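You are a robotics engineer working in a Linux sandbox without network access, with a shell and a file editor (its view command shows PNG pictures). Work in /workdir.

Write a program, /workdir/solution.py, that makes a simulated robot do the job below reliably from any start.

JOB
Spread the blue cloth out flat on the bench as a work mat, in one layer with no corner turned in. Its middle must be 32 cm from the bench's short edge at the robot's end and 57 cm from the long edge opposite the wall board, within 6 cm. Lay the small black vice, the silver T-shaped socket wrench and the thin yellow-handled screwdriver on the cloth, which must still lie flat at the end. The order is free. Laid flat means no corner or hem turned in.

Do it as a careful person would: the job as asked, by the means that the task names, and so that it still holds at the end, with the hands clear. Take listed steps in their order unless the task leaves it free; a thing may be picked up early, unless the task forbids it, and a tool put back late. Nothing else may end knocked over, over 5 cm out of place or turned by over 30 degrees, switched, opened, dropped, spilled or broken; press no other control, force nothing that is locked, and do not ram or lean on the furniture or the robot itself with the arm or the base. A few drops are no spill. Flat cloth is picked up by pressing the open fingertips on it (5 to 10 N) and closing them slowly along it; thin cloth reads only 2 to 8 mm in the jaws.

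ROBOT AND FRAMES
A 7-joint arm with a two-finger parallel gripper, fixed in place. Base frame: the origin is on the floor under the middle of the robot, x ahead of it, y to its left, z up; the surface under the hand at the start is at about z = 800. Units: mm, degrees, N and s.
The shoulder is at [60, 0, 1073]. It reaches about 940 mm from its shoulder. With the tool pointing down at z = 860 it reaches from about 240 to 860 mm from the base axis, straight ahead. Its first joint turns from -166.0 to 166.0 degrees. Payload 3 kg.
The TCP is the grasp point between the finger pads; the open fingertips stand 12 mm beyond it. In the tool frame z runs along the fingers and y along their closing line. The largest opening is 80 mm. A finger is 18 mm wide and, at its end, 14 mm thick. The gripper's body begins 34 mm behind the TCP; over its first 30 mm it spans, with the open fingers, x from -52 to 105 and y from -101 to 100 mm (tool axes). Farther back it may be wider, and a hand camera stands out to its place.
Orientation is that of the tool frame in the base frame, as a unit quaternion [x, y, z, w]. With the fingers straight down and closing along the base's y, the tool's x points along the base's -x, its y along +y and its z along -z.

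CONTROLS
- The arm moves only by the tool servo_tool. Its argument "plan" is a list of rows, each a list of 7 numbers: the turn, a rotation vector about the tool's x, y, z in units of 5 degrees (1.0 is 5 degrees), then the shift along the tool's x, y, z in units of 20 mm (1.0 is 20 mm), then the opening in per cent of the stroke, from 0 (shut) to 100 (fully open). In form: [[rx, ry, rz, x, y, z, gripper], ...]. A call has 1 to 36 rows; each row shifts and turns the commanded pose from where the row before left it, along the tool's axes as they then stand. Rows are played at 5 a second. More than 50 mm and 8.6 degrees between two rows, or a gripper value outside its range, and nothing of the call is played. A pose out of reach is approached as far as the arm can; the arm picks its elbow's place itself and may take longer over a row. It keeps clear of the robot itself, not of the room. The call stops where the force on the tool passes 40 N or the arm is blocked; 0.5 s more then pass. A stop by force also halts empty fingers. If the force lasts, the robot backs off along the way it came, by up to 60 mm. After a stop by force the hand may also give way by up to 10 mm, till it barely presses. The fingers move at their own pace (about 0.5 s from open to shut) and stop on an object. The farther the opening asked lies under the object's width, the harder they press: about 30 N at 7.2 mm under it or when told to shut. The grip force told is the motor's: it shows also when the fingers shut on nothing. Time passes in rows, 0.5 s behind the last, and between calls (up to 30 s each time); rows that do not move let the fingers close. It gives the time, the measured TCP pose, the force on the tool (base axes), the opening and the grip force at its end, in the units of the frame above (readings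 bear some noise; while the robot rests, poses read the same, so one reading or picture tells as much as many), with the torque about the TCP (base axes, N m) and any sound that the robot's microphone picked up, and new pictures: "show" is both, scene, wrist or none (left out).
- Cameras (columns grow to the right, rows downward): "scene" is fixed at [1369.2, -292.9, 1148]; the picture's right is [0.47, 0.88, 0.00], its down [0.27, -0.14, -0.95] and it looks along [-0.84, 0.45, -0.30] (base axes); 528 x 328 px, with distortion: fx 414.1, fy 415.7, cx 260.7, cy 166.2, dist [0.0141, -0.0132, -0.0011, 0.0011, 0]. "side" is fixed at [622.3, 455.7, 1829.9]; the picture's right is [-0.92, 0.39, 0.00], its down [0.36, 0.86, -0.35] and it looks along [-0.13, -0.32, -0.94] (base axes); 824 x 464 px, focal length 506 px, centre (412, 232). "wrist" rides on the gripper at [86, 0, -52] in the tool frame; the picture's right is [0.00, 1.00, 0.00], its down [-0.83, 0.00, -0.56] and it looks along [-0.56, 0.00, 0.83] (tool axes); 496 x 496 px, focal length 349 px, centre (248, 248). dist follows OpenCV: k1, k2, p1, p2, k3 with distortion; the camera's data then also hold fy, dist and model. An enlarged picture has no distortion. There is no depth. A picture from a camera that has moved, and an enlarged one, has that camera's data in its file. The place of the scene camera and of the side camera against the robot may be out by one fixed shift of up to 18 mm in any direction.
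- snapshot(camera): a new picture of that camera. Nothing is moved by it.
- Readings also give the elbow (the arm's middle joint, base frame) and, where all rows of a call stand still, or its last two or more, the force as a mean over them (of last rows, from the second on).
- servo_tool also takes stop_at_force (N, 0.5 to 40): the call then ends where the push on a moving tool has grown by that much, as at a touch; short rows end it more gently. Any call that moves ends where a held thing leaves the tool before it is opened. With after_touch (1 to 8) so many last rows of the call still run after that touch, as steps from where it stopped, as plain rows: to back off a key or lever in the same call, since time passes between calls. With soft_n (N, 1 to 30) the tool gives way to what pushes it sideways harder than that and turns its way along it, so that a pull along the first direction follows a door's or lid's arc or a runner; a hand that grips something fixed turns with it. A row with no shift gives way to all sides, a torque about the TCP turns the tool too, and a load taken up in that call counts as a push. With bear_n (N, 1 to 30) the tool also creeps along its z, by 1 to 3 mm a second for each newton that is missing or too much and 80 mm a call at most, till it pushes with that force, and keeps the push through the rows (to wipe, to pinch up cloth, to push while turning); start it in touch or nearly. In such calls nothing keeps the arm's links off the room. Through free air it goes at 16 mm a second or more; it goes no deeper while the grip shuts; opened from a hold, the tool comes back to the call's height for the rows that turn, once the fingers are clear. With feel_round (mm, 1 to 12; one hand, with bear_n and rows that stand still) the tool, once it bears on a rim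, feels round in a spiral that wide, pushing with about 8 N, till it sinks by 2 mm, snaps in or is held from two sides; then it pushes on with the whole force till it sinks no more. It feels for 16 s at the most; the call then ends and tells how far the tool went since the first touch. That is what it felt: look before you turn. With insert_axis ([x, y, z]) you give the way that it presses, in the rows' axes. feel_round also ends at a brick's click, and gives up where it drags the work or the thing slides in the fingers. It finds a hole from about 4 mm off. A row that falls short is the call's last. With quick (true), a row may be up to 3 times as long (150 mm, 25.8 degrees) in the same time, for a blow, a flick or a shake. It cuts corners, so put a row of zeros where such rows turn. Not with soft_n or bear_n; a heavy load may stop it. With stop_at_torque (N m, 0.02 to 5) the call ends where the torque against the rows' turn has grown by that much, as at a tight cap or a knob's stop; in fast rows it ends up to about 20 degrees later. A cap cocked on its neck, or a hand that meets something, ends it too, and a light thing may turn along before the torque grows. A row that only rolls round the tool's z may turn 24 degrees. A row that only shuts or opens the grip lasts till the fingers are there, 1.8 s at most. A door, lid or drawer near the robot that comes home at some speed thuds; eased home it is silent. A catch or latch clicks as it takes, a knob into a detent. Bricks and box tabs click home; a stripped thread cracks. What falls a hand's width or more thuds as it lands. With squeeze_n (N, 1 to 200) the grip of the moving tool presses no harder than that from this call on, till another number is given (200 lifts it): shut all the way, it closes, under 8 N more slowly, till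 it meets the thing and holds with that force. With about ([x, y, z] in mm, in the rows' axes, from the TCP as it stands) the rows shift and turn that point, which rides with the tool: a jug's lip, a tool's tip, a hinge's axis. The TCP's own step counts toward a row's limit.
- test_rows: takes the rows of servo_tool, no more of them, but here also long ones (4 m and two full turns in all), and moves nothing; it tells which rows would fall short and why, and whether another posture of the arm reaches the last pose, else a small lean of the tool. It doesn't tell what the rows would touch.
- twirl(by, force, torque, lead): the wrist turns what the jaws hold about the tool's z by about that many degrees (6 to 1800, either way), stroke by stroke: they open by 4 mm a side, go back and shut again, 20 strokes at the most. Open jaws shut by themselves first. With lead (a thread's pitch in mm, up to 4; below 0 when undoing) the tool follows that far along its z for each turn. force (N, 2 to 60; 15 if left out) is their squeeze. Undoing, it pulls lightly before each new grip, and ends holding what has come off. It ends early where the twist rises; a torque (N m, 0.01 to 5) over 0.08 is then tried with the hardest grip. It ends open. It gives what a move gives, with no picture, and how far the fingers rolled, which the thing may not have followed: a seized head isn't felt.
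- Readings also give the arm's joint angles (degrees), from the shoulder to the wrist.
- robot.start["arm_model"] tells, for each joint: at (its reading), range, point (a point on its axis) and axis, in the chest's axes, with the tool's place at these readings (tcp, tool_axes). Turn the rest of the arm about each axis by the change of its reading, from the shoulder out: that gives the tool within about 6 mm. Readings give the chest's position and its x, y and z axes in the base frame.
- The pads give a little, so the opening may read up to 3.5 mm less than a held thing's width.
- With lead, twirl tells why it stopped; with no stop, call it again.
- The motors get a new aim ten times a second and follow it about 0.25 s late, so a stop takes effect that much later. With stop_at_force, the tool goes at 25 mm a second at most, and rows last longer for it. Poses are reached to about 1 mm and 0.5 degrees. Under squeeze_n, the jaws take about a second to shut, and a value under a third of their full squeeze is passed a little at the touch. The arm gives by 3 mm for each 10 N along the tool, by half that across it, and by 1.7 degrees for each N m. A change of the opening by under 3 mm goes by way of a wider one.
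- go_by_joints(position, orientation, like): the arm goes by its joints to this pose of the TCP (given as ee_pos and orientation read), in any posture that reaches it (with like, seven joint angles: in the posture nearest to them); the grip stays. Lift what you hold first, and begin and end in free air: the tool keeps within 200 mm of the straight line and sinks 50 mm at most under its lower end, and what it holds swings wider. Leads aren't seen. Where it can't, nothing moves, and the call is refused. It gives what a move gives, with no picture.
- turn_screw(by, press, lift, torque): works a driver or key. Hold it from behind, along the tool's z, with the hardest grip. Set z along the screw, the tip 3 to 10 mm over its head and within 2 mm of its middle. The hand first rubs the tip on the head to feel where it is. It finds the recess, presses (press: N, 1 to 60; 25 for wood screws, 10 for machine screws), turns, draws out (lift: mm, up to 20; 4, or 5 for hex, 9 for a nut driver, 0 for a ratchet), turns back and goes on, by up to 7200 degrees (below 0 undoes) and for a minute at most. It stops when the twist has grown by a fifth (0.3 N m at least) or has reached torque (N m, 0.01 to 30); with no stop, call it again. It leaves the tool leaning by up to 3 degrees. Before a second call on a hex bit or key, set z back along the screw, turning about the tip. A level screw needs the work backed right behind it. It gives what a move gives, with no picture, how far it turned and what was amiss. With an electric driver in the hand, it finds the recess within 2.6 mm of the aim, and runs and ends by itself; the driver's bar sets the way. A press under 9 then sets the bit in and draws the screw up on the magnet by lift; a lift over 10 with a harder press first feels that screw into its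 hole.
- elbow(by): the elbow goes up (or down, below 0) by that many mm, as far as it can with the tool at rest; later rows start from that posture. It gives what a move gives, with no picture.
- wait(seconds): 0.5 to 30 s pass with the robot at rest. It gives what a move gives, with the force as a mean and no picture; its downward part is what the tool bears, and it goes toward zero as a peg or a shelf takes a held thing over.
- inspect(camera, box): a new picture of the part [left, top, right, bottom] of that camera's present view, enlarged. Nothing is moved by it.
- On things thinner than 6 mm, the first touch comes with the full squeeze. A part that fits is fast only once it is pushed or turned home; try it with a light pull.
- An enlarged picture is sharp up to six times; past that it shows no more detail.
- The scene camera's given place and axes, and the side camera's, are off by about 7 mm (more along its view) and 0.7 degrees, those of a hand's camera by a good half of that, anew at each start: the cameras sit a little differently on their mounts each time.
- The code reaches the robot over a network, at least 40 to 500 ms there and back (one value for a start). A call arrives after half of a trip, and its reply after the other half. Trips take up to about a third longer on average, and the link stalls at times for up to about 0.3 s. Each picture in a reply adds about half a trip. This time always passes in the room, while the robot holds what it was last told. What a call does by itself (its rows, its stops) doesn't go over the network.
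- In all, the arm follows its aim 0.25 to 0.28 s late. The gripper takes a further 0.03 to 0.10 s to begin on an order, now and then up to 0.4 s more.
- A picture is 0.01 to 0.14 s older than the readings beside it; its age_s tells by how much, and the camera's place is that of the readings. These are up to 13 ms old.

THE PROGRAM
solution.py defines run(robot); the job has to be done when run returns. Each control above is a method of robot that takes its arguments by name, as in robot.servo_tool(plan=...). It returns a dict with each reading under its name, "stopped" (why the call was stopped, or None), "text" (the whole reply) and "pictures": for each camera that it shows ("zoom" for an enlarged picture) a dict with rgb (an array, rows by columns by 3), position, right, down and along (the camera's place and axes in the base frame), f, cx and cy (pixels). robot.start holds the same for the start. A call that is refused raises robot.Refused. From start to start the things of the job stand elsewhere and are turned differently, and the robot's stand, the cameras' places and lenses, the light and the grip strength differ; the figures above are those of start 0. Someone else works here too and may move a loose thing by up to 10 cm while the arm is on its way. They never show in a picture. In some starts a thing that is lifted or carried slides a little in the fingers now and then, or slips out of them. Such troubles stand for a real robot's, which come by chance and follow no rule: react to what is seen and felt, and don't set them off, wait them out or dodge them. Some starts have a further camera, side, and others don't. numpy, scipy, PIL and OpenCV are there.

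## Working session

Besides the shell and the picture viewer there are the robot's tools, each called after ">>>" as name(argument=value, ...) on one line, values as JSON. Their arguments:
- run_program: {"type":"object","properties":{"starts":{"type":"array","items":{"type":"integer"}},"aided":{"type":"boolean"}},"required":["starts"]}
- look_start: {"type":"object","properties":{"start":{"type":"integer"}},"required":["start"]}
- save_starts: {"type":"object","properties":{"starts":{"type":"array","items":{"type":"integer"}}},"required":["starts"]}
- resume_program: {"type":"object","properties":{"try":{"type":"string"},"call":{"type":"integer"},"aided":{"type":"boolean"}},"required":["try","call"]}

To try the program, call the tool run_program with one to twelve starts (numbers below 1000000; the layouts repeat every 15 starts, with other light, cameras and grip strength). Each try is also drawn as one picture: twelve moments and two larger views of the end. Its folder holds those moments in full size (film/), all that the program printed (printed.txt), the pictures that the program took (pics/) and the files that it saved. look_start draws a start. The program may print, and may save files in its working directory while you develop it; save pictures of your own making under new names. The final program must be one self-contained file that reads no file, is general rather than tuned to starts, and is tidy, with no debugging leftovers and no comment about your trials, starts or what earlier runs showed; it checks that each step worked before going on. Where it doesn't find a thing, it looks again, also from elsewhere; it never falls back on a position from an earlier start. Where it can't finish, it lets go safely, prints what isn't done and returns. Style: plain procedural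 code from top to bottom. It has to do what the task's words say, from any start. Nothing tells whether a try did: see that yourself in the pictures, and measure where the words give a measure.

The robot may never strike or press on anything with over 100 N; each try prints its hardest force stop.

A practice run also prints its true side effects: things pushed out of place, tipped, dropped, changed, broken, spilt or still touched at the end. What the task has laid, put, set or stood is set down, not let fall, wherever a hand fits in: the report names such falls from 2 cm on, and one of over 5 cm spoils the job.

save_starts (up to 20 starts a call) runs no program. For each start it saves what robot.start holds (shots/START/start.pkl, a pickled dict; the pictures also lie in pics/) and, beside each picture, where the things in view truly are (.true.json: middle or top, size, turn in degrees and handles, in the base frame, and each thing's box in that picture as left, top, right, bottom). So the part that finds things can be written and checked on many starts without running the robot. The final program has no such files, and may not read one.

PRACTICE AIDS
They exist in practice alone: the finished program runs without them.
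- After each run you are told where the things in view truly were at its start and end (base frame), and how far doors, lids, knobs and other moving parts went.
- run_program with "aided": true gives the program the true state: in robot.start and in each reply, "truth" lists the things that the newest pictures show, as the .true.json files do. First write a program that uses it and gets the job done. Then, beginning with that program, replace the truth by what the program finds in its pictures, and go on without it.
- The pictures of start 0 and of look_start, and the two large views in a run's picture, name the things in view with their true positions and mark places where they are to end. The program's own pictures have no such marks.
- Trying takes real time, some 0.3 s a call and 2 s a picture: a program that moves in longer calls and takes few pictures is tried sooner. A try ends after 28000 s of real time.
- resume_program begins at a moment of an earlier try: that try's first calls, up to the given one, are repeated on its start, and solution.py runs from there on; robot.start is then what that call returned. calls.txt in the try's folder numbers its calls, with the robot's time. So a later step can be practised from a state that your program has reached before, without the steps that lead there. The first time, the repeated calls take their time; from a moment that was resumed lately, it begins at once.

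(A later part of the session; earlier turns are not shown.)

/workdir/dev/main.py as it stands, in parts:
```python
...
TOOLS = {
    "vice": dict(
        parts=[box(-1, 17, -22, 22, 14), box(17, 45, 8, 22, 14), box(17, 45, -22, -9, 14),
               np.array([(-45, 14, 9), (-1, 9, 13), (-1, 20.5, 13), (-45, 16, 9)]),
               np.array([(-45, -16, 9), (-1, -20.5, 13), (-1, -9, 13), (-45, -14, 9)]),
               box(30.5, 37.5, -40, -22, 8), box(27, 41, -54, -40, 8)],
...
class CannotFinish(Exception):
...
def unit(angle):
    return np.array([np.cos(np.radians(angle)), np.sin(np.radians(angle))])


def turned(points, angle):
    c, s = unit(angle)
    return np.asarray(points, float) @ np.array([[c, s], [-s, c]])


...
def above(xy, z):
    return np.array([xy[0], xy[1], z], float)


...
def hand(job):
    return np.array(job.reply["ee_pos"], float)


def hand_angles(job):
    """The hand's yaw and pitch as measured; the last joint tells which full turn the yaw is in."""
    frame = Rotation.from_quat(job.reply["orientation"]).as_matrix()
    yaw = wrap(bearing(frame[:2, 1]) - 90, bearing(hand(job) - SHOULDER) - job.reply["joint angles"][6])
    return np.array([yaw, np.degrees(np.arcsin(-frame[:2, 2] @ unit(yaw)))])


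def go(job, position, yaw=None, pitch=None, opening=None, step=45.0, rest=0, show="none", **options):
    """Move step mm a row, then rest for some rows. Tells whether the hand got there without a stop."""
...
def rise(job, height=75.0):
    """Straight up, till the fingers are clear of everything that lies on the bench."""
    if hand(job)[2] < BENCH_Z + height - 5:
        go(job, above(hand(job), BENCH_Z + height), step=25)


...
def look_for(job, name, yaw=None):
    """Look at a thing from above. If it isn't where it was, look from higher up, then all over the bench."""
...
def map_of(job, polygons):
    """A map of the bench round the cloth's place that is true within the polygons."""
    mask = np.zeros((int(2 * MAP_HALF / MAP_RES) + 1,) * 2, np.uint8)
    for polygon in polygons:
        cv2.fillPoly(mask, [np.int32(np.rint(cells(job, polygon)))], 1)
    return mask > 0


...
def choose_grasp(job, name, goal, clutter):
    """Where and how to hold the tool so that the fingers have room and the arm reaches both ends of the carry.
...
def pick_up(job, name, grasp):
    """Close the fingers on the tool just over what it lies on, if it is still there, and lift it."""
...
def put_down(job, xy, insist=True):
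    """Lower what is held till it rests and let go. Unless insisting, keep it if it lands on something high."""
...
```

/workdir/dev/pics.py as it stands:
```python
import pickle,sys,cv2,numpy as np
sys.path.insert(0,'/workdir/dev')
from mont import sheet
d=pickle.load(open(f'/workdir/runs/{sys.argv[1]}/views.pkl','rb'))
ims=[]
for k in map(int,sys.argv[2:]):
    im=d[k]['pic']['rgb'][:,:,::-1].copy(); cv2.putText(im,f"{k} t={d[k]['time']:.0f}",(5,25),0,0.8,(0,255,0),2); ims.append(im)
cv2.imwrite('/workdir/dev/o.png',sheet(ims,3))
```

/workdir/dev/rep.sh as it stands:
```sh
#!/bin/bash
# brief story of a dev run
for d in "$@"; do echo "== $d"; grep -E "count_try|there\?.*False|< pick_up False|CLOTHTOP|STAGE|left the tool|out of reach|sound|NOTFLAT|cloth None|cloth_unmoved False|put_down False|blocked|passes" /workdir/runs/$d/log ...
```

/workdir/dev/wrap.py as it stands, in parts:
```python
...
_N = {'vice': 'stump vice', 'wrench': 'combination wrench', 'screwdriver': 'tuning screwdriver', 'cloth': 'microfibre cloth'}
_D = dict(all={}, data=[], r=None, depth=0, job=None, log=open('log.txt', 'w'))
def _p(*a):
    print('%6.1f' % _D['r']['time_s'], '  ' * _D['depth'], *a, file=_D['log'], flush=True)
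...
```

>>> run_program(starts=[3,10,9,2,5], aided=true)

```text
start 3: the program ran to its end; ended at 335 s after 144 calls; force stops 0; side effects: none; picture: runs/010_start3/film.png
truly, at the start (base frame, mm): microfibre cloth middle [99.0, 632.0, 803.0]; bench left side top [523.0, 453.0, 800.0], turned 45.0 degrees; stump vice middle [577.0, 321.0, 808.0], turned 92.0 degrees; combination wrench middle [731.0, 469.0, 807.0], turned 51.0 degrees; tuning screwdriver middle [805.0, 425.0, 803.0], turned 40.0 degrees
truly, at the end (base frame, mm): microfibre cloth middle [493.0, 443.0, 803.0]; bench left side top [523.0, 453.0, 800.0], turned 45.0 degrees; stump vice middle [602.0, 295.0, 808.0], turned 45.0 degrees; combination wrench middle [731.0, 469.0, 807.0], turned 51.0 degrees; tuning screwdriver middle [459.0, 483.0, 808.0], turned 60.0 degrees; stump vice thumb screw middle [611.0, 352.0, 808.0], turned to -0.0 degrees (shut -3600.0, open 0.0); stump vice spindle middle [595.0, 337.0, 808.0], slid to 0.0 (shut 0.0, open 12.0); packing leaflet middle [509.0, 184.0, 800.0]; thick round file middle [696.0, 252.0, 803.0], turned 48.0 degrees
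truly, parts that move: stump vice thumb screw turns from -3600 (shut) to 0 (open) degrees: -0 at the start, -0 to -0 on the way, -0 at the end; stump vice spindle slides from 0 (shut) to 12 (open) mm: 0 at the start, 0 to 0 on the way, 0 at the end
Not finished: pierced; the vice is not on the cloth, the wrench is not on the cloth.
tries {"move the vice out of the cloth's way": 1, 'lay the cloth flat in its place': 1} t 334.8

start 10: the program ran to its end; ended at 278 s after 103 calls; force stops 0; side effects: none; picture: runs/010_start10/film.png
truly, at the start (base frame, mm): microfibre cloth middle [-7.0, 597.0, 803.0]; bench left side top [417.0, 417.0, 800.0], turned 45.0 degrees; stump vice middle [462.0, 255.0, 808.0], turned -10.0 degrees; combination wrench middle [625.0, 434.0, 807.0], turned 51.0 degrees; tuning screwdriver middle [699.0, 390.0, 803.0], turned 40.0 degrees; packing leaflet middle [403.0, 148.0, 800.0]; stump vice spindle middle [492.0, 285.0, 808.0], slid to 0.0 (shut 0.0, open 12.0); stump vice thumb screw middle [514.0, 281.0, 808.0], turned to -0.0 degrees (shut -3600.0, open 0.0)
truly, at the end (base frame, mm): microfibre cloth middle [390.0, 411.0, 803.0]; bench left side top [417.0, 417.0, 800.0], turned 45.0 degrees; stump vice middle [380.0, 467.0, 812.0], turned 42.0 degrees; combination wrench middle [428.0, 370.0, 811.0], turned 45.0 degrees; tuning screwdriver middle [393.0, 399.0, 808.0], turned 33.0 degrees; stump vice spindle middle [376.0, 509.0, 812.0], slid to 0.0 (shut 0.0, open 12.0); stump vice thumb screw middle [392.0, 523.0, 812.0], turned to -0.0 degrees (shut -3600.0, open 0.0); thick round file middle [582.0, 223.0, 803.0], turned 46.0 degrees; packing leaflet middle [403.0, 148.0, 800.0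]
truly, parts that move: stump vice spindle slides from 0 (shut) to 12 (open) mm: 0 at the start, 0 to 0 on the way, 0 at the end; stump vice thumb screw turns from -3600 (shut) to 0 (open) degrees: -0 at the start, -0 to -0 on the way, -0 at the end; fore nut far clip slides from 0 (shut) to 4 (open) mm: -0 at the start, -0 to -0 on the way, -0 at the end
Done: the cloth lies flat, 29 mm from its place, with the three tools on it.
tries {'lay the cloth flat in its place': 1, 'lay the vice on the cloth': 1, 'lay the wrench on the cloth': 1, 'lay the screwdriver on the cloth': 3} t 278.0

start 9: the program ran to its end; ended at 270 s after 94 calls; force stops 0; side effects: none; picture: runs/010_start9/film.png
truly, at the start (base frame, mm): microfibre cloth middle [-7.0, 597.0, 803.0]; bench left side top [417.0, 417.0, 800.0], turned 45.0 degrees; stump vice middle [421.0, 399.0, 808.0], turned 85.0 degrees; combination wrench middle [625.0, 434.0, 807.0], turned 51.0 degrees; tuning screwdriver middle [699.0, 390.0, 803.0], turned 40.0 degrees; stump vice spindle middle [389.0, 427.0, 808.0], slid to 0.0 (shut 0.0, open 12.0); stump vice thumb screw middle [391.0, 448.0, 808.0], turned to -0.0 degrees (shut -3600.0, open 0.0)
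truly, at the end (base frame, mm): microfibre cloth middle [394.0, 408.0, 803.0]; bench left side top [417.0, 417.0, 800.0], turned 45.0 degrees; stump vice middle [382.0, 468.0, 812.0], turned 44.0 degrees; combination wrench middle [431.0, 366.0, 811.0], turned 45.0 degrees; tuning screwdriver middle [400.0, 395.0, 808.0], turned 34.0 degrees; stump vice spindle middle [377.0, 510.0, 812.0], slid to -0.0 (shut 0.0, open 12.0); stump vice thumb screw middle [393.0, 525.0, 812.0], turned to -0.0 degrees (shut -3600.0, open 0.0); thick round file middle [577.0, 229.0, 803.0], turned 41.0 degrees; packing leaflet middle [403.0, 148.0, 800.0]
truly, parts that move: stump vice spindle slides from 0 (shut) to 12 (open) mm: 0 at the start, 0 to 0 on the way, -0 at the end; stump vice thumb screw turns from -3600 (shut) to 0 (open) degrees: -0 at the start, -0 to -0 on the way, -0 at the end
Done: the cloth lies flat, 27 mm from its place, with the three tools on it.
tries {"move the vice out of the cloth's way": 1, 'lay the cloth flat in its place': 1, 'lay the vice on the cloth': 1, 'lay the wrench on the cloth': 1, 'lay the screwdriver on the cloth': 2} t 269.8

start 2: the program ran to its end; ended at 222 s after 93 calls; force stops 0; side effects: none; picture: runs/010_start2/film.png
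truly, at the start (base frame, mm): microfibre cloth middle [-7.0, 597.0, 803.0]; bench left side top [417.0, 417.0, 800.0], turned 45.0 degrees; stump vice middle [428.0, 370.0, 808.0], turned 40.0 degrees; combination wrench middle [625.0, 434.0, 807.0], turned 51.0 degrees; tuning screwdriver middle [699.0, 390.0, 803.0], turned 40.0 degrees; stump vice spindle middle [425.0, 412.0, 808.0], slid to 0.0 (shut 0.0, open 12.0); stump vice thumb screw middle [442.0, 426.0, 808.0], turned to -0.0 degrees (shut -3600.0, open 0.0)
truly, at the end (base frame, mm): microfibre cloth middle [388.0, 412.0, 803.0]; bench left side top [417.0, 417.0, 800.0], turned 45.0 degrees; stump vice middle [375.0, 470.0, 812.0], turned 39.0 degrees; combination wrench middle [429.0, 385.0, 811.0], turned 45.0 degrees; tuning screwdriver middle [394.0, 409.0, 808.0], turned 33.0 degrees; stump vice spindle middle [373.0, 512.0, 812.0], slid to 0.0 (shut 0.0, open 12.0); stump vice thumb screw middle [390.0, 526.0, 812.0], turned to -0.0 degrees (shut -3600.0, open 0.0); thick round file middle [590.0, 216.0, 803.0], turned 48.0 degrees; packing leaflet middle [403.0, 148.0, 800.0]
truly, parts that move: stump vice spindle slides from 0 (shut) to 12 (open) mm: 0 at the start, 0 to 0 on the way, 0 at the end; stump vice thumb screw turns from -3600 (shut) to 0 (open) degrees: -0 at the start, -0 to -0 on the way, -0 at the end; air filter clip slides from 0 (shut) to 4 (open) mm: -0 at the start, -0 to -0 on the way, -0 at the end; fore nut near clip slides from 0 (shut) to 4 (open) mm: -0 at the start, -0 to -0 on the way, -0 at the end
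Done: the cloth lies flat, 30 mm from its place, with the three tools on it.
tries {'lay the wrench on the cloth': 2, 'lay the vice on the cloth': 1, 'lay the screwdriver on the cloth': 1} t 221.6

start 5: the program ran to its end; ended at 282 s after 117 calls; force stops 0; side effects: none; picture: runs/010_start5/film.png
truly, at the start (base frame, mm): microfibre cloth middle [597.0, 8.0, 803.0]; bench left side top [417.0, -417.0, 800.0], turned -45.0 degrees; stump vice middle [360.0, -494.0, 808.0], turned -18.0 degrees; combination wrench middle [434.0, -625.0, 807.0], turned -39.0 degrees; tuning screwdriver middle [390.0, -699.0, 803.0], turned -50.0 degrees
truly, at the end (base frame, mm): microfibre cloth middle [408.0, -391.0, 803.0]; bench left side top [417.0, -417.0, 800.0], turned -45.0 degrees; stump vice middle [465.0, -374.0, 812.0], turned -53.0 degrees; combination wrench middle [380.0, -418.0, 811.0], turned -54.0 degrees; tuning screwdriver middle [406.0, -388.0, 808.0], turned -61.0 degrees; stump vice spindle middle [507.0, -373.0, 812.0], slid to 0.0 (shut 0.0, open 12.0); stump vice thumb screw middle [521.0, -391.0, 812.0], turned to -0.0 degrees (shut -3600.0, open 0.0); thick round file middle [217.0, -590.0, 803.0], turned -42.0 degrees; packing leaflet middle [149.0, -403.0, 800.0]
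truly, parts that move: stump vice spindle slides from 0 (shut) to 12 (open) mm: 0 at the start, 0 to 0 on the way, 0 at the end; stump vice thumb screw turns from -3600 (shut) to 0 (open) degrees: -0 at the start, -0 to -0 on the way, -0 at the end; fore nut near clip slides from 0 (shut) to 4 (open) mm: -0 at the start, -0 to -0 on the way, -0 at the end; fore nut far clip slides from 0 (shut) to 4 (open) mm: -0 at the start, -0 to -0 on the way, -0 at the end; rear nut far clip slides from 0 (shut) to 4 (open) mm: -0 at the start, -0 to -0 on the way, -0 at the end
Done: the cloth lies flat, 29 mm from its place, with the three tools on it.
tries {'lay the vice on the cloth': 4, 'lay the screwdriver on the cloth': 1} t 281.7
```

```bash
cd /workdir; dev/rep.sh 010_start3 010_start10 010_start9 010_start2 010_start5; for s in 10 9; do sed 's/  */ /g' runs/010_start$s/log.txt | awk '/lay the screwdriver/{f=1} f' | grep -E "> pick_up|< feel|there|servo_tool 2 |CHANGED" | cut -c1-170; done;  sed 's/  */ /g' runs/010_start3/log.txt | tail -42 | cut -c1-170
```

```text
== 010_start3
 21.8 STAGE 3
 21.8 > count_try move the vice out of the cloth's way
 66.7 > count_try lay the cloth flat in its place
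 84.3 STAGE tilt 4
 117.0 STAGE top 804.0
 117.0 STAGE tilt 4
 142.8 STAGE top 805.0
 142.8 STAGE tilt 4
 160.1 CLOTHTOP 804.0 -> 808.0
 161.4 CLOTHTOP 808.0 -> 804.0
 172.2 STAGE top 804.0
 172.2 STAGE tilt 4
 198.3 STAGE top 805.0
 198.3 STAGE tilt 4
 223.4 STAGE top 805.0
 223.4 STAGE tilt 4
 249.0 STAGE top 804.0
 249.0 STAGE tilt 0
 281.2 STAGE top 804.0
 281.2 STAGE tilt 0
 307.6 STAGE top 805.0
 307.6 STAGE tilt -2
 325.8 CLOTHTOP 805.0 -> 818.0
 330.1 CLOTHTOP 818.0 -> 810.0
 331.5 CLOTHTOP 810.0 -> 812.0
 334.8 STAGE top 812.0
== 010_start10
 23.4 STAGE 10
 49.9 there? screwdriver {xy=(699.8,384.0) yaw=39.6 side=-1 seen=0.71 outline=0.31 paint=-0.01 weakest=-0.00} False
 49.9 < pick_up False
 98.6 STAGE done
 104.0 > count_try lay the cloth flat in its place
 123.5 > count_try lay the vice on the cloth
 156.3 > count_try lay the wrench on the cloth
 185.8 > count_try lay the screwdriver on the cloth
 207.1 < pick_up False
 211.4 > count_try lay the screwdriver on the cloth
 230.9 . servo_tool 9 [472.6, 403.0, 851.6] F [-1.1, 1.7, 0.3] w 0.0 J [44, 23, 0, 124, -2, 29, 10] stopped in row 9: the held thing left the tool; the commanded pose is 
 235.6 > count_try lay the screwdriver on the cloth
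== 010_start9
 24.1 STAGE 9
 83.3 STAGE done
 83.3 > count_try move the vice out of the cloth's way
 120.1 > count_try lay the cloth flat in its place
 140.3 > count_try lay the vice on the cloth
 173.4 > count_try lay the wrench on the cloth
 206.4 > count_try lay the screwdriver on the cloth
 228.6 < pick_up False
 233.3 > count_try lay the screwdriver on the cloth
== 010_start2
 21.3 STAGE 2
 21.3 > count_try move the vice out of the cloth's way
 66.3 > count_try lay the cloth flat in its place
 109.7 STAGE done
 109.7 > count_try lay the wrench on the cloth
 138.1 > count_try lay the vice on the cloth
 166.4 > count_try lay the wrench on the cloth
 192.1 > count_try lay the screwdriver on the cloth
== 010_start5
 19.6 STAGE 5
 19.6 > count_try move the vice out of the cloth's way
 63.5 > count_try lay the cloth flat in its place
 139.7 STAGE done
 139.7 > count_try lay the vice on the cloth
 168.5 > count_try lay the vice on the cloth
 185.9 . servo_tool 3 [488.2, -375.8, 856.0] F [-0.6, -0.7, -0.2] w 0.1 J [-42, 22, 1, 123, -1, 34, -86] stopped in row 3: the held thing left the tool; the commanded pos
 185.9 < pick_up False
 191.5 > count_try lay the vice on the cloth
 221.6 > count_try lay the screwdriver on the cloth
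 251.9 > count_try lay the vice on the cloth
 189.2 > pick_up screwdriver {cost=-87.3 start=(618.1,268.2) end=(364.9,378.3) yaws=(47.0,33.2) flip=0 grip=-35 pitches=(0,-4) width=6.2 opening=28}
 198.3 < feel_down 0.50
 199.4 there? screwdriver {xy=(640.6,293.4) yaw=47.0 side=-1 seen=0.73 outline=0.82 paint=0.90 weakest=0.78} True
 205.7 . servo_tool 2 [618.4, 268.7, 813.5] F [0.6, 0.0, 0.3] w 10.5 J [29, 34, -3, 112, 3, 34, -24] 
 205.7 CHANGED thick round file [589.0, 217.0, 803.0] 49.0 -> [581.0, 224.0, 803.0] 47.0 20
 207.1 . servo_tool 2 [618.5, 268.7, 813.5] F [-0.7, 0.3, 0.4] w 28.4 J [29, 34, -3, 112, 3, 34, -24] 
 214.8 > pick_up screwdriver {cost=-135.5 start=(667.9,324.6) end=(427.8,419.4) yaws=(47.0,33.2) flip=0 grip=40 pitches=(0,-4) width=2.40 opening=28}
 224.1 < feel_down 0.40
 225.2 there? screwdriver {xy=(639.6,295.0) yaw=47.0 side=1 seen=0.77 outline=0.84 paint=0.96 weakest=0.82} True
 226.9 . servo_tool 2 [667.6, 324.8, 813.3] F [-0.4, -1.1, 0.8] w 1.4 J [28, 44, 0, 93, 0, 43, -19] 
 228.3 CHANGED tuning screwdriver [640.0, 296.0, 803.0] 47.0 -> [641.0, 295.0, 841.0] 47.0 24
 230.9 CHANGED tuning screwdriver [641.0, 295.0, 841.0] 47.0 -> [566.0, 326.0, 803.0] 42.0 23
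 232.3 . servo_tool 2 [475.0, 399.9, 851.3] F [0.2, 0.3, 0.6] w 12.2 J [44, 23, 0, 124, -2, 30, 10] 
 246.8 > pick_up screwdriver {cost=-92.8 start=(541.0,302.1) end=(363.3,378.4) yaws=(222.4,213.2) flip=180 grip=-35 pitches=(0,4) width=6.2 opening=28}
 257.3 < feel_down 0.40
 258.4 there? screwdriver {xy=(567.8,326.3) yaw=42.4 side=-1 seen=0.74 outline=0.80 paint=0.98 weakest=0.72} True
 260.1 . servo_tool 2 [541.4, 302.3, 813.6] F [-0.5, -0.3, 0.2] w 5.7 J [14, 29, 17, 122, -16, 30, -179] 
 261.5 CHANGED tuning screwdriver [567.0, 326.0, 803.0] 43.0 -> [565.0, 327.0, 841.0] 43.0 22
 263.8 CHANGED tuning screwdriver [565.0, 327.0, 841.0] 43.0 -> [394.0, 396.0, 844.0] 33.0 23
 264.8 CHANGED tuning screwdriver [394.0, 396.0, 844.0] 33.0 -> [393.0, 398.0, 832.0] 33.0 23
 269.0 CHANGED tuning screwdriver [393.0, 398.0, 832.0] 33.0 -> [393.0, 398.0, 810.0] 33.0 22
 269.0 < feel_down 0.60
 270.6 . servo_tool 2 [363.2, 378.9, 818.3] F [0.2, 0.0, -0.5] w 17.9 J [29, 19, 19, 142, -24, 18, -143] 
 209.8 > pick_up screwdriver {cost=-95.6 start=(624.3,261.6) end=(366.2,375.4) yaws=(46.0,33.0) flip=0 grip=-35 pitches=(0,-4) width=6.2 opening=28}
 219.4 < feel_down 0.60
 220.5 there? screwdriver {xy=(647.7,286.2) yaw=46.0 side=1 seen=0.74 outline=0.84 paint=0.94 weakest=0.80} True
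 227.0 . servo_tool 2 [625.2, 262.0, 813.9] F [0.4, -0.5, 1.5] w 10.4 J [44, 36, -19, 110, 19, 37, -34] 
 228.6 . servo_tool 2 [625.1, 262.0, 813.7] F [0.3, 0.4, -0.6] w 27.6 J [44, 36, -19, 110, 19, 36, -34] 
 236.9 > pick_up screwdriver {cost=-136.6 start=(658.1,298.0) end=(408.3,402.9) yaws=(46.0,32.9) flip=0 grip=15 pitches=(0,-4) width=2.40 opening=28}
 241.4 . servo_tool 2 [658.3, 297.6, 836.9] F [-0.1, -0.5, 0.2] w 28.2 J [43, 40, -19, 99, 17, 44, -30] 
 246.0 < feel_down 0.20
 247.2 there? screwdriver {xy=(646.1,286.6) yaw=45.4 side=-1 seen=0.89 outline=0.84 paint=0.97 weakest=0.81} True
 252.0 . servo_tool 2 [658.6, 298.5, 817.0] F [-0.4, 0.2, 7.3] w 1.4 J [42, 42, -18, 98, 18, 42, -30] 
 252.0 CHANGED tuning screwdriver [647.0, 288.0, 803.0] 46.0 -> [648.0, 287.0, 810.0] 46.0 2
 252.0 CHANGED thick round file [587.0, 218.0, 803.0] 46.0 -> [577.0, 229.0, 802.0] 41.0 23
 253.6 CHANGED tuning screwdriver [648.0, 287.0, 810.0] 46.0 -> [647.0, 286.0, 843.0] 46.0 2
 256.6 CHANGED tuning screwdriver [647.0, 286.0, 843.0] 46.0 -> [395.0, 394.0, 844.0] 33.0 3
 257.8 CHANGED tuning screwdriver [395.0, 394.0, 844.0] 33.0 -> [396.0, 394.0, 835.0] 33.0 3
 262.8 CHANGED tuning screwdriver [396.0, 394.0, 835.0] 33.0 -> [397.0, 395.0, 809.0] 33.0 2
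 262.8 < feel_down -3.5
 265.1 . servo_tool 2 [408.9, 402.4, 817.6] F [-1.0, -0.9, 0.0] w 11.7 J [68, 24, -17, 133, 15, 21, 6] 
 310.2 = screwdriver {xy=(489.7,460.0) yaw=47.0 side=1 seen=1.00 outline=0.89 paint=0.98 weakest=0.87} ERR 1/0 
 310.2 < look_for {xy=(489.7,460.0) yaw=47.0 side=1 seen=1.00 outline=0.89 paint=0.98 weakest=0.87}
 310.2 > choose_grasp screwdriver {xy=(460.2,481.3) yaw=58.0 side=1 seen=1.00 outline=0.89 paint=0.98 weakest=0.87} 
 310.2 < choose_grasp {cost=-95.6 start=(465.8,434.5) end=(441.7,451.7) yaws=(227.0,238.0) flip=180 grip=-35 pitches=(0,-2) width=6.2 opening=28}
 310.2 > pick_up screwdriver {cost=-95.6 start=(465.8,434.5) end=(441.7,451.7) yaws=(227.0,238.0) flip=180 grip=-35 pitches=(0,-2) width=6.2 opening=28}
 313.2 . servo_tool 4 [466.5, 435.2, 887.9] F [0.0, -0.1, 0.1] w 28.0 J [17, 26, 30, 117, -19, 42, -168] 
 314.2 . servo_tool 1 [466.2, 435.3, 842.8] F [0.3, 0.6, 0.0] w 28.0 J [19, 31, 28, 116, -23, 38, -165] 
 314.2 > feel_down (465.8,434.5) 816.0
 318.7 . servo_tool 24 {'stop_at_force': 2.5} [464.5, 433.8, 816.7] F [0.5, 0.3, 1.5] w 28.0 J [20, 34, 26, 116, -25, 35, -163] stopped in row 19: the force on the tool c
 318.7 < feel_down 0.70
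 319.6 . servo_tool 1 [465.2, 434.4, 817.6] F [0.4, 0.0, 0.5] w 28.0 J [20, 34, 26, 116, -25, 35, -163] 
 319.6 pic 40
 319.6 there? screwdriver {xy=(485.3,454.0) yaw=47.4 side=1 seen=0.85 outline=0.83 paint=0.97 weakest=0.81} True
 321.7 . servo_tool 2 [465.2, 434.5, 817.8] F [0.4, 0.0, 0.5] w 5.7 J [20, 34, 26, 116, -25, 35, -163] 
 323.6 . servo_tool 3 [467.3, 433.0, 855.5] F [-0.5, -0.1, 0.8] w 5.9 J [18, 29, 29, 117, -23, 39, -165] 
 323.6 CHANGED tuning screwdriver [490.0, 461.0, 808.0] 47.0 -> [491.0, 459.0, 834.0] 47.0 28
 323.6 < pick_up True
 324.6 . servo_tool 2 [441.5, 452.5, 856.1] F [0.3, -0.1, -0.8] w 5.9 J [19, 30, 32, 116, -24, 42, -172] 
 324.6 CHANGED tuning screwdriver [491.0, 459.0, 834.0] 47.0 -> [460.0, 481.0, 833.0] 58.0 29
 324.6 > put_down (441.7,451.7)
 325.8 . servo_tool 2 [442.5, 452.6, 839.6] F [-0.8, 0.5, 1.1] w 5.9 J [19, 32, 31, 115, -25, 41, -172] 
 325.8 CLOTHTOP 805.0 -> 818.0
 325.8 CHANGED tuning screwdriver [460.0, 481.0, 833.0] 58.0 -> [461.0, 482.0, 820.0] 58.0 25
 325.8 > feel_down (441.7,451.7) 817.8
 330.1 . servo_tool 20 {'stop_at_force': 2.5} [440.5, 452.2, 818.5] F [0.8, 0.2, 1.6] w 5.9 J [21, 35, 30, 115, -28, 39, -170] stopped in row 18: the force on the tool ch
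 330.1 CLOTHTOP 818.0 -> 810.0
 330.1 CHANGED tuning screwdriver [461.0, 482.0, 820.0] 58.0 -> [460.0, 483.0, 806.0] 58.0 23
 330.1 < feel_down 0.70
 331.5 . servo_tool 2 [440.3, 452.0, 818.2] F [-0.3, 0.3, 1.6] w 18.0 J [21, 35, 30, 115, -28, 39, -170] 
 331.5 CLOTHTOP 810.0 -> 812.0
 331.5 < put_down True
 332.8 . servo_tool 3 [443.4, 453.4, 873.5] F [-0.4, -0.3, -0.8] w 18.0 J [18, 29, 34, 115, -23, 44, -173] 
 332.8 > look_for screwdriver
 334.8 . servo_tool 6 [478.8, 511.5, 1031.3] F [0.0, 0.5, 0.3] w 79.9 J [12, 19, 41, 109, -15, 42, -178] 
 334.8 pic 41
 334.8 > take_in screwdriver
 334.8 = cloth {xy=(494.0,446.9) yaw=-43.8 share=1.00} ERR 4/0 ('flat', array([5., 8., 6., 3.]))
 334.8 = vice {xy=(602.8,296.1) yaw=136.2 side=1 seen=1.00 outline=0.58 paint=0.87 weakest=0.49} ERR 1/1 
 334.8 = wrench {xy=(727.2,475.6) yaw=50.6 side=1 seen=1.00 outline=0.81 paint=0.96 weakest=0.64} ERR 3/0 
 334.8 = screwdriver {xy=(457.8,481.7) yaw=60.0 side=1 seen=1.00 outline=0.78 paint=0.98 weakest=0.70} ERR 2/0 
 334.8 < look_for {xy=(457.8,481.7) yaw=60.0 side=1 seen=1.00 outline=0.78 paint=0.98 weakest=0.70}
 334.8 STAGE top 812.0
```

```bash
cd /workdir; grep "goal" runs/010_start3/log.txt | head -1; tail -4 runs/010_start3/calls.txt | cut -c1-200; cat > dev/x1.py <<'E'

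def _snap(job, tag):
    r = job.robot.snapshot(camera='wrist'); a = _D['all']
    _p('SNAP', tag, hand(job), job.reply['gripper_width'], {k: (a[_N[k]]['centre'], a[_N[k]].get('foot_top_z') or a[_N[k]].get('top_z')) for k in ('cloth', 'screwdriver', 'wrench') if _N[k] in a})
def work(job):
    _D['job'] = job
    job.yaw, job.pitch = hand_angles(job)
    job.goal, job.bench_yaw, job.mount = np.array([523., 453.]), 45., np.array(MOUNT)
    job.corner = job.goal - turned((320, 570), 45); job.clutter = map_of(job, [])
    t = _D['all']
    for n in ('screwdriver',): job.lost_at[n] = dict(xy=np.array([460., 483.]), yaw=60, side=1)
    look_for(job, 'screwdriver')
    g = choose_grasp(job, 'screwdriver', job.tools['screwdriver'], job.clutter)
    global CARRY_LIFT
    CARRY_LIFT = 1.0
    pick_up(job, 'screwdriver', g); _snap(job, 'held')
    for d in (10, 20, 30, 40):
        go(job, above(g.start - d * unit(job.tools['screwdriver']['yaw']), hand(job)[2]), step=4); _snap(job, d)
    go(job, hand(job) + (0, 0, 10), step=5); _snap(job, 'up 10')
    go(job, hand(job) + (0, 0, 20), step=5); _snap(job, 'up 30')
    go(job, above((560, 300), 856) + (-120, -20, 0), step=30); put_down(job, hand(job)[:2]); rise(job)
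    job.lost_at['screwdriver'] = dict(xy=hand(job)[:2], yaw=60, side=1); job.tools['screwdriver'] = None
    look_for(job, 'cloth')
    CARRY_LIFT = 14.0
    for name, grips in (('screwdriver', [(-35, 6.2), (-18, 6.2), (4, 2.4), (20, 2.4)]), ('wrench', [(-48, 7.3), (-35, 7.3), (-20, 7.3), (-5, 7.3)])):
        for grip, w in grips:
            look_for(job, name); job.tried.clear()
            TOOLS[name]['grips'] = [(grip, w, 0)]
            g = choose_grasp(job, name, job.tools[name], job.clutter)
            if not pick_up(job, name, g): rise(job); continue
            _snap(job, f'{name} {grip} lifted')
            r = job.robot.wait(seconds=3); _p('TORQUE', r['wrist_force'], r['torque'], 'along', unit(job.tools[name]['yaw']))
            w0 = job.reply['gripper_width']
            job.reply = job.robot.servo_tool(plan=[[0.] * 7] * 5, squeeze_n=1, show='none'); _snap(job, 'squeeze 1')
            put_down(job, g.start); job.robot.servo_tool(plan=[[0.] * 6 + [25.]], squeeze_n=200, show='none'); rise(job)
    raise CannotFinish('end')
E
```

```text
  21.8  goal [522.07106941 454.54955836] 45.02116394042969 mount [ -1.5   0.3 -10.9  -0.2  -0.1  -0.5] {'name': 'bench left side', 'top': [523.0, 453.0, 800.0], 'size': [540.0, 580.0], 'yaw': 45.0}
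141 330.1 s servo_tool
142 331.5 s servo_tool
143 332.8 s servo_tool
144 334.8 s servo_tool
```

```bash
cd /workdir/dev; (cat main.py wrap.py; echo "MOUNT=[-1.5,0.3,-10.9,-0.2,-0.1,-0.5]"; cat x1.py) > ../solution.py
```

```text
(no output)
```

>>> resume_program(try="010_start3", call=144, aided=true)

```text
start 3: the program crashed; ended at 353 s after 20 calls; force stops 0; side effects: none; picture: runs/011_start3/film.png
truly, at the start (base frame, mm): microfibre cloth middle [99.0, 632.0, 803.0]; bench left side top [523.0, 453.0, 800.0], turned 45.0 degrees; stump vice middle [577.0, 321.0, 808.0], turned 92.0 degrees; combination wrench middle [731.0, 469.0, 807.0], turned 51.0 degrees; tuning screwdriver middle [805.0, 425.0, 803.0], turned 40.0 degrees
truly, at the end (base frame, mm): microfibre cloth middle [471.0, 417.0, 803.0]; bench left side top [523.0, 453.0, 800.0], turned 45.0 degrees; stump vice middle [602.0, 294.0, 808.0], turned 45.0 degrees; combination wrench middle [731.0, 469.0, 807.0], turned 51.0 degrees; tuning screwdriver middle [435.0, 451.0, 808.0], turned 62.0 degrees; packing leaflet middle [509.0, 184.0, 800.0]; stump vice spindle middle [596.0, 336.0, 808.0], slid to 0.0 (shut 0.0, open 12.0); stump vice thumb screw middle [611.0, 352.0, 808.0], turned to -0.0 degrees (shut -3600.0, open 0.0); thick round file middle [696.0, 252.0, 803.0], turned 48.0 degrees
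truly, parts that move: stump vice thumb screw turns from -3600 (shut) to 0 (open) degrees: -0 at the start, -0 to -0 on the way, -0 at the end; stump vice spindle slides from 0 (shut) to 12 (open) mm: 0 at the start, 0 to 0 on the way, 0 at the end
tries {} t 352.6
Traceback (most recent call last):
  File "solution.py", line 1011, in run
    try: _run(_Robot(robot))
         ~~~~^^^^^^^^^^^^^^^
  File "solution.py", line 933, in run
    work(job)
    ~~~~^^^^^
  File "solution.py", line 1036, in work
    go(job, above((560, 300), 856) + (-120, -20, 0), step=30); put_down(job, hand(job)[:2]); rise(job)
                                                               ~~~~~~~~^^^^^^^^^^^^^^^^^^^^
  File "solution.py", line 987, in g
    try: out = f(*a, **k)
               ~^^^^^^^^^
  File "solution.py", line 800, in put_down
    rest_z = support_z(job, xy) + job.held_over
                                  ^^^^^^^^^^^^^
AttributeError: 'types.SimpleNamespace' object has no attribute 'held_over'
```

```bash
cd /workdir; sed 's/  */ /g' runs/011_start3/log.txt | grep -vE "pic [0-9]|= (vice|wrench)" | cut -c1-220; python dev/pics.py 011_start3 1 2 3 5 7 9
```

```text
 327.4 . start 0 [478.4, 511.2, 1029.8] F [-0.8, -0.6, -1.0] w 80.1 J [10, 20, 43, 110, -17, 42, -177] 
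 327.4 > look_for screwdriver
 328.8 . servo_tool 3 [478.0, 511.5, 1027.2] F [-0.1, -0.6, 0.7] w 80.1 J [10, 20, 43, 110, -17, 42, -177] 
 328.8 > take_in screwdriver
 328.8 = cloth None 
 328.8 = screwdriver {xy=(456.6,480.4) yaw=59.4 side=-1 seen=1.00 outline=0.76 paint=0.97 weakest=0.67} ERR 1/0 
 328.8 < look_for {xy=(456.6,480.4) yaw=59.4 side=-1 seen=1.00 outline=0.76 paint=0.97 weakest=0.67}
 328.8 > choose_grasp screwdriver {xy=(456.6,480.4) yaw=59.4 side=-1 seen=1.00 outline=0.76 paint=0.97 weakest=0.67} 
 328.8 < choose_grasp {cost=-96.0 start=(438.8,450.3) end=(438.8,450.3) yaws=(239.4,239.4) flip=180 grip=-35 pitches=(0,4) width=6.2 opening=28}
 328.8 > pick_up screwdriver {cost=-96.0 start=(438.8,450.3) end=(438.8,450.3) yaws=(239.4,239.4) flip=180 grip=-35 pitches=(0,4) width=6.2 opening=28}
 333.6 . servo_tool 4 [435.0, 452.2, 877.3] F [0.5, 1.3, 0.1] w 27.4 J [15, 28, 36, 118, -24, 41, -173] 
 334.5 . servo_tool 1 [439.0, 450.4, 841.6] F [-0.5, 0.4, 0.7] w 27.4 J [17, 32, 33, 118, -28, 38, -171] 
 334.5 > feel_down (438.8,450.3) 812.0
 339.2 . servo_tool 26 {'stop_at_force': 2.5} [438.6, 447.5, 816.6] F [0.8, 0.1, 1.7] w 27.4 J [18, 34, 31, 118, -30, 36, -169] stopped in row 20: the force on the tool changed by as much as was ask 
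 340.4 . servo_tool 9 {'stop_at_force': 2.5} [439.4, 448.2, 816.8] F [-0.2, -0.8, 1.3] w 27.4 J [18, 35, 31, 117, -30, 36, -170] stopped in row 3: the force on the tool changed by as much as was aske 
 340.4 < feel_down 4.8
 341.3 . servo_tool 1 [438.4, 450.0, 816.5] F [0.2, -0.9, 2.5] w 27.4 J [18, 35, 31, 117, -30, 36, -169] 
 341.3 < pick_up False
 341.3 SNAP held [438.4 450. 816.5] 27.4 {'cloth': ([492.0, 447.0, 803.0], 813.0), 'screwdriver': ([457.0, 483.0, 808.0], [802.0, 814.0]), 'wrench': ([731.0, 469.0, 807.0], [791.0, 823.0])}
 342.9 . servo_tool 3 [432.8, 441.4, 816.5] F [1.1, 0.6, 1.7] w 27.4 J [18, 33, 31, 120, -31, 35, -169] 
 342.9 CHANGED microfibre cloth [492.0, 447.0, 803.0] None -> [487.0, 442.0, 803.0] None None
 342.9 CHANGED tuning screwdriver [457.0, 483.0, 808.0] 58.0 -> [452.0, 477.0, 808.0] 60.0 27
 342.9 SNAP 10 [432.8 441.4 816.5] 27.4 {'cloth': ([487.0, 442.0, 803.0], 813.0), 'screwdriver': ([452.0, 477.0, 808.0], [802.0, 814.0]), 'wrench': ([731.0, 469.0, 807.0], [791.0, 823.0])}
 344.4 . servo_tool 3 [429.6, 433.6, 816.7] F [-0.4, 1.4, 1.9] w 27.4 J [17, 32, 32, 121, -31, 34, -169] 
 344.4 CHANGED microfibre cloth [487.0, 442.0, 803.0] None -> [484.0, 436.0, 803.0] None None
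 344.4 CHANGED tuning screwdriver [452.0, 477.0, 808.0] 60.0 -> [448.0, 469.0, 808.0] 62.0 26
 344.4 SNAP 20 [429.6 433.6 816.7] 27.4 {'cloth': ([484.0, 436.0, 803.0], 813.0), 'screwdriver': ([448.0, 469.0, 808.0], [802.0, 814.0]), 'wrench': ([731.0, 469.0, 807.0], [791.0, 823.0])}
 345.9 . servo_tool 3 [423.9, 423.6, 816.9] F [0.7, 0.3, 2.1] w 27.4 J [16, 31, 32, 124, -30, 33, -169] 
 345.9 CHANGED microfibre cloth [484.0, 436.0, 803.0] None -> [478.0, 426.0, 803.0] None None
 345.9 CHANGED tuning screwdriver [448.0, 469.0, 808.0] 62.0 -> [442.0, 459.0, 808.0] 62.0 26
 345.9 SNAP 30 [423.9 423.6 816.9] 27.4 {'cloth': ([478.0, 426.0, 803.0], 813.0), 'screwdriver': ([442.0, 459.0, 808.0], [803.0, 814.0]), 'wrench': ([731.0, 469.0, 807.0], [791.0, 823.0])}
 347.6 . servo_tool 3 [417.4, 414.5, 817.0] F [0.7, 0.8, 0.9] w 27.4 J [15, 30, 32, 126, -30, 32, -169] 
 347.6 CHANGED microfibre cloth [478.0, 426.0, 803.0] None -> [471.0, 417.0, 803.0] None None
 347.6 CHANGED tuning screwdriver [442.0, 459.0, 808.0] 62.0 -> [435.0, 450.0, 808.0] 62.0 26
 347.6 SNAP 40 [417.4 414.5 817. ] 27.4 {'cloth': ([471.0, 417.0, 803.0], 813.0), 'screwdriver': ([435.0, 450.0, 808.0], [803.0, 814.0]), 'wrench': ([731.0, 469.0, 807.0], [791.0, 823.0])}
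 348.9 . servo_tool 2 [417.3, 414.6, 826.8] F [0.0, 0.6, -0.1] w 27.4 J [14, 28, 34, 126, -29, 33, -170] 
 348.9 SNAP up 10 [417.3 414.6 826.8] 27.4 {'cloth': ([471.0, 417.0, 803.0], 813.0), 'screwdriver': ([435.0, 451.0, 808.0], [803.0, 814.0]), 'wrench': ([731.0, 469.0, 807.0], [791.0, 823.0])}
 350.6 . servo_tool 4 [417.1, 414.7, 846.8] F [-0.5, 0.0, -0.8] w 27.4 J [12, 26, 36, 127, -27, 35, -172] 
 350.6 SNAP up 30 [417.1 414.7 846.8] 27.4 {'cloth': ([471.0, 417.0, 803.0], 813.0), 'screwdriver': ([435.0, 451.0, 808.0], [803.0, 814.0]), 'wrench': ([731.0, 469.0, 807.0], [791.0, 823.0])}
 352.6 . servo_tool 5 [441.1, 280.8, 855.2] F [-0.3, 0.1, 0.2] w 27.4 J [-6, 14, 40, 142, -19, 28, -189] 
 352.6 > put_down (441.1,280.8)
```

View /workdir/dev/o.png

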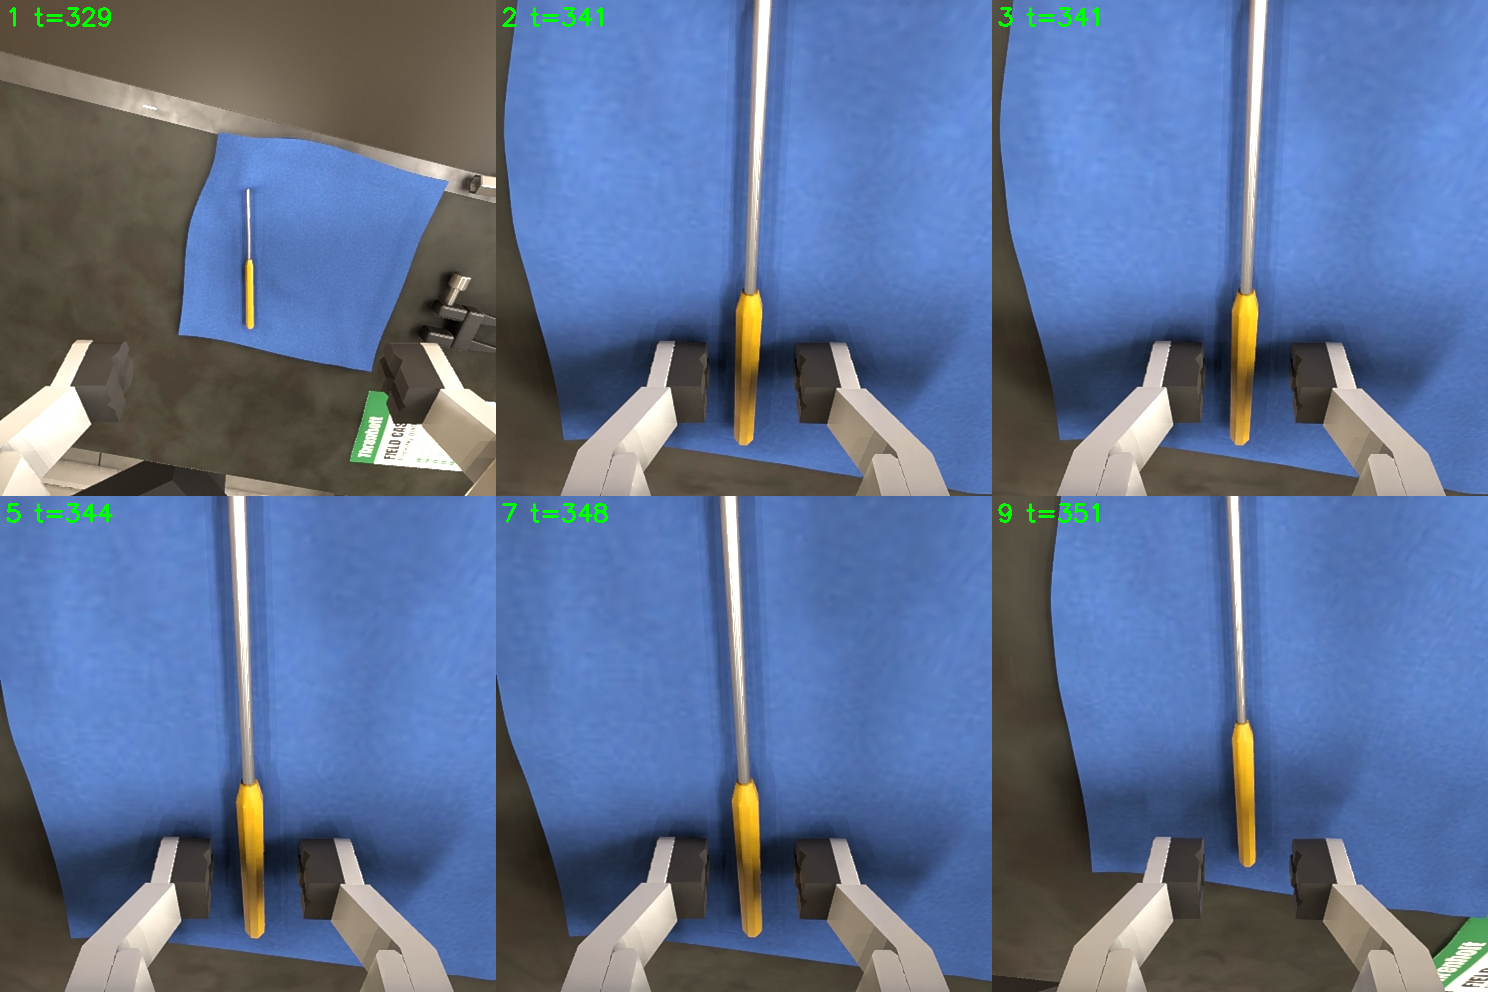

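```bash
cd /workdir/dev; sed -i "s/    look_for(job, 'screwdriver')\$/    job.cloth = dict(xy=np.array([492., 447.])); look_for(job, 'cloth'); look_for(job, 'screwdriver')/" x1.py; (cat main.py wrap.py; echo "MOUNT=[-1.5,0.3,-10.9,-0.2,-0.1,-0.5]"; cat x1.py) > ../solution.py; grep -n "look_for(job, 'cloth'); " x1.py
```

```text
12:    job.cloth = dict(xy=np.array([492., 447.])); look_for(job, 'cloth'); look_for(job, 'screwdriver')
```

>>> resume_program(try="010_start3", call=144, aided=true)

```text
start 3: the program ran to its end; ended at 599 s after 141 calls; force stops 0; side effects: none; picture: runs/012_start3/film.png
truly, at the start (base frame, mm): microfibre cloth middle [99.0, 632.0, 803.0]; bench left side top [523.0, 453.0, 800.0], turned 45.0 degrees; stump vice middle [577.0, 321.0, 808.0], turned 92.0 degrees; combination wrench middle [731.0, 469.0, 807.0], turned 51.0 degrees; tuning screwdriver middle [805.0, 425.0, 803.0], turned 40.0 degrees
truly, at the end (base frame, mm): microfibre cloth middle [492.0, 398.0, 808.0]; bench left side top [523.0, 453.0, 800.0], turned 45.0 degrees; stump vice middle [602.0, 294.0, 808.0], turned 45.0 degrees; combination wrench middle [731.0, 473.0, 807.0], turned 51.0 degrees; tuning screwdriver middle [453.0, 310.0, 806.0], turned 62.0 degrees; stump vice thumb screw middle [611.0, 352.0, 808.0], turned to -0.0 degrees (shut -3600.0, open 0.0); stump vice spindle middle [596.0, 336.0, 808.0], slid to 0.0 (shut 0.0, open 12.0); thick round file middle [696.0, 252.0, 803.0], turned 48.0 degrees; packing leaflet middle [509.0, 184.0, 800.0]; fore nut far clip middle [711.0, 897.0, 822.0], slid to -0.0 (shut 0.0, open 4.0)
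truly, parts that move: stump vice thumb screw turns from -3600 (shut) to 0 (open) degrees: -0 at the start, -0 to -0 on the way, -0 at the end; stump vice spindle slides from 0 (shut) to 12 (open) mm: 0 at the start, 0 to 0 on the way, 0 at the end; fore nut far clip slides from 0 (shut) to 4 (open) mm: -0 at the start, -0 to -0 on the way, -0 at the end
Not finished: end; the vice is not on the cloth, the wrench is not on the cloth, the screwdriver is not on the cloth, the cloth is not in its place, the cloth does not lie flat.
tries {} t 599.4
```

```bash
cd /workdir; sed 's/  */ /g' runs/012_start3/log.txt | grep -E "SNAP|TORQUE|pick_up F|left the|'squeeze_n': 1" | sed "s/'cloth'/c/; s/'screwdriver'/s/; s/'wrench'/w/; s/\.0//g" | cut -c1-220
```

```text
 353 SNAP held [439.4 450.7 818.2] 6 {c: ([491, 446, 803], 815), s: ([457, 480, 810], [804, 815]), w: ([731, 469, 807], [791, 823])}
 354.5 SNAP 10 [434.1 441.9 817.9] 6 {c: ([488, 441, 804], 820), s: ([451, 472, 809], [804, 814]), w: ([731, 469, 807], [791, 823])}
 356 SNAP 20 [427.4 433.7 818.3] 5.6 {c: ([486, 437, 804], 825), s: ([445, 463, 810], [805, 815]), w: ([731, 469, 807], [791, 823])}
 357.5 SNAP 30 [424. 425.3 818.5] 5.6 {c: ([486, 437, 804], 829), s: ([442, 455, 810], [805, 815]), w: ([731, 469, 807], [791, 823])}
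 359.1 SNAP 40 [419.5 416.1 818.1] 5.6 {c: ([485, 436, 804], 831), s: ([437, 446, 809], [804, 815]), w: ([731, 469, 807], [791, 823])}
 360.4 SNAP up 10 [418.6 416.9 828. ] 5.6 {c: ([485, 436, 805], 837), s: ([436, 447, 819], [814, 825]), w: ([731, 469, 807], [791, 823])}
 362.1 SNAP up 30 [418.2 417.2 848. ] 5.6 {c: ([485, 436, 809], 848), s: ([435, 447, 839], [834, 845]), w: ([731, 469, 807], [791, 823])}
 397.6 SNAP screwdriver -35 lifted [439.3 279.5 828.6] 6.1 {c: ([492, 398, 810], 828), s: ([457, 310, 820], [813, 827]), w: ([731, 469, 807], [791, 823])}
 401.6 TORQUE [-0.3, 0.6, -0.2] [0, 01, 01] along [0.50603376 0.86251367]
 403.2 . servo_tool 5 {'squeeze_n': 1} [439.2, 279.4, 828.4] F [0.8, -0.2, 0.5] w 6.8 J [-1, 18, 34, 142, -25, 25, -6] 
 403.2 SNAP squeeze 1 [439.2 279.4 828.4] 6.8 {c: ([492, 398, 810], 828), s: ([457, 310, 820], [813, 827]), w: ([731, 469, 807], [791, 823])}
 427 SNAP screwdriver -18 lifted [447.9 294.8 827.6] 6.1 {c: ([492, 399, 809], 829), s: ([457, 311, 820], [813, 826]), w: ([731, 469, 807], [791, 823])}
 430.9 TORQUE [0, -1.1, 0.3] [02, -03, 02] along [0.5 0.8660254]
 432.6 . servo_tool 5 {'squeeze_n': 1} [447.8, 294.9, 827.4] F [-0.5, 0.2, -0.2] w 6.9 J [-1, 21, 34, 139, -27, 26, -3] 
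 432.6 SNAP squeeze 1 [447.8 294.9 827.4] 6.9 {c: ([492, 399, 809], 829), s: ([457, 311, 819], [813, 826]), w: ([731, 469, 807], [791, 823])}
 454.3 < pick_up False
 471.6 SNAP screwdriver 20 lifted [469. 326.4 831.8] 1.6 {c: ([493, 398, 809], 829), s: ([459, 308, 819], [813, 824]), w: ([731, 469, 807], [791, 823])}
 475.5 TORQUE [-0.2, -0.1, 0.3] [-03, 01, -03] along [0.5 0.8660254]
 477.1 . servo_tool 5 {'squeeze_n': 1} [469, 326.5, 831.7] F [0.5, 0.7, 0.7] w 2.4 J [2, 25, 34, 131, -28, 31, -2] 
 477.1 SNAP squeeze 1 [469. 326.5 831.7] 2.4 {c: ([493, 398, 810], 830), s: ([459, 308, 815], [800, 830]), w: ([731, 469, 807], [791, 823])}
 479.5 . servo_tool 15 {'stop_at_force': 2.5} [468.7, 326.4, 824.1] F [1.3, 0.1, -0.1] w 0 J [2, 26, 34, 131, -29, 30, -2] stopped in row 8: the held thing left the tool; the commanded pose is 
 503.9 SNAP wrench -48 lifted [698.7 438.1 827.2] 7.2 {c: ([492, 398, 808], 829), s: ([453, 310, 806], [798, 813]), w: ([732, 468, 821], [804, 837])}
 507.8 TORQUE [0.3, 0.7, -1.3] [02, 05, 03] along [0.6320293 0.77494449]
 509.5 . servo_tool 5 {'squeeze_n': 1} [698.5, 438.2, 826.2] F [-0.6, 0.5, -2] w 7.8 J [9, 71, 48, 58, -50, 69, -179] 
 509.5 SNAP squeeze 1 [698.5 438.2 826.2] 7.8 {c: ([492, 398, 808], 829), s: ([453, 310, 806], [798, 813]), w: ([732, 468, 820], [804, 837])}
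 531.1 SNAP wrench -35 lifted [706.5 448. 827.8] 7.4 {c: ([492, 398, 808], 829), s: ([453, 310, 806], [798, 813]), w: ([733, 469, 822], [805, 838])}
 535 TORQUE [-0.1, -0.8, -1] [02, 0, -03] along [0.6320293 0.77494449]
 536.7 . servo_tool 5 {'squeeze_n': 1} [706.6, 448, 827] F [0, 0.6, -0.4] w 7.8 J [13, 73, 46, 52, -47, 70, -181] 
 536.7 SNAP squeeze 1 [706.6 448. 827. ] 7.8 {c: ([492, 398, 808], 829), s: ([453, 310, 806], [798, 813]), w: ([733, 469, 821], [805, 837])}
 558.5 SNAP wrench -20 lifted [715.8 462.5 828.5] 7.3 {c: ([492, 398, 808], 829), s: ([453, 310, 806], [798, 813]), w: ([733, 472, 822], [806, 838])}
 562.4 TORQUE [0, -0.1, -1] [01, -01, -02] along [0.62932039 0.77714596]
 564.1 . servo_tool 5 {'squeeze_n': 1} [715.9, 462.3, 827.7] F [0.3, -0.9, -0.9] w 7.8 J [13, 73, 45, 52, -46, 64, -182] 
 564.1 SNAP squeeze 1 [715.9 462.3 827.7] 7.8 {c: ([492, 398, 808], 829), s: ([453, 310, 806], [798, 813]), w: ([733, 472, 823], [798, 849])}
 586 SNAP wrench -5 lifted [726.3 474.6 828.4] 7.4 {c: ([492, 398, 808], 829), s: ([453, 310, 806], [798, 813]), w: ([733, 471, 820], [804, 836])}
 590 TORQUE [0.6, 0, -1.7] [0, -03, 02] along [0.63473051 0.77273357]
 591.6 . servo_tool 5 {'squeeze_n': 1} [726.4, 474.9, 829.4] F [0.5, 0.3, 0] w 7.9 J [15, 73, 42, 51, -43, 58, -182] 
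 591.6 SNAP squeeze 1 [726.4 474.9 829.4] 7.9 {c: ([492, 398, 808], 829), s: ([453, 310, 806], [798, 813]), w: ([733, 472, 821], [797, 845])}
```

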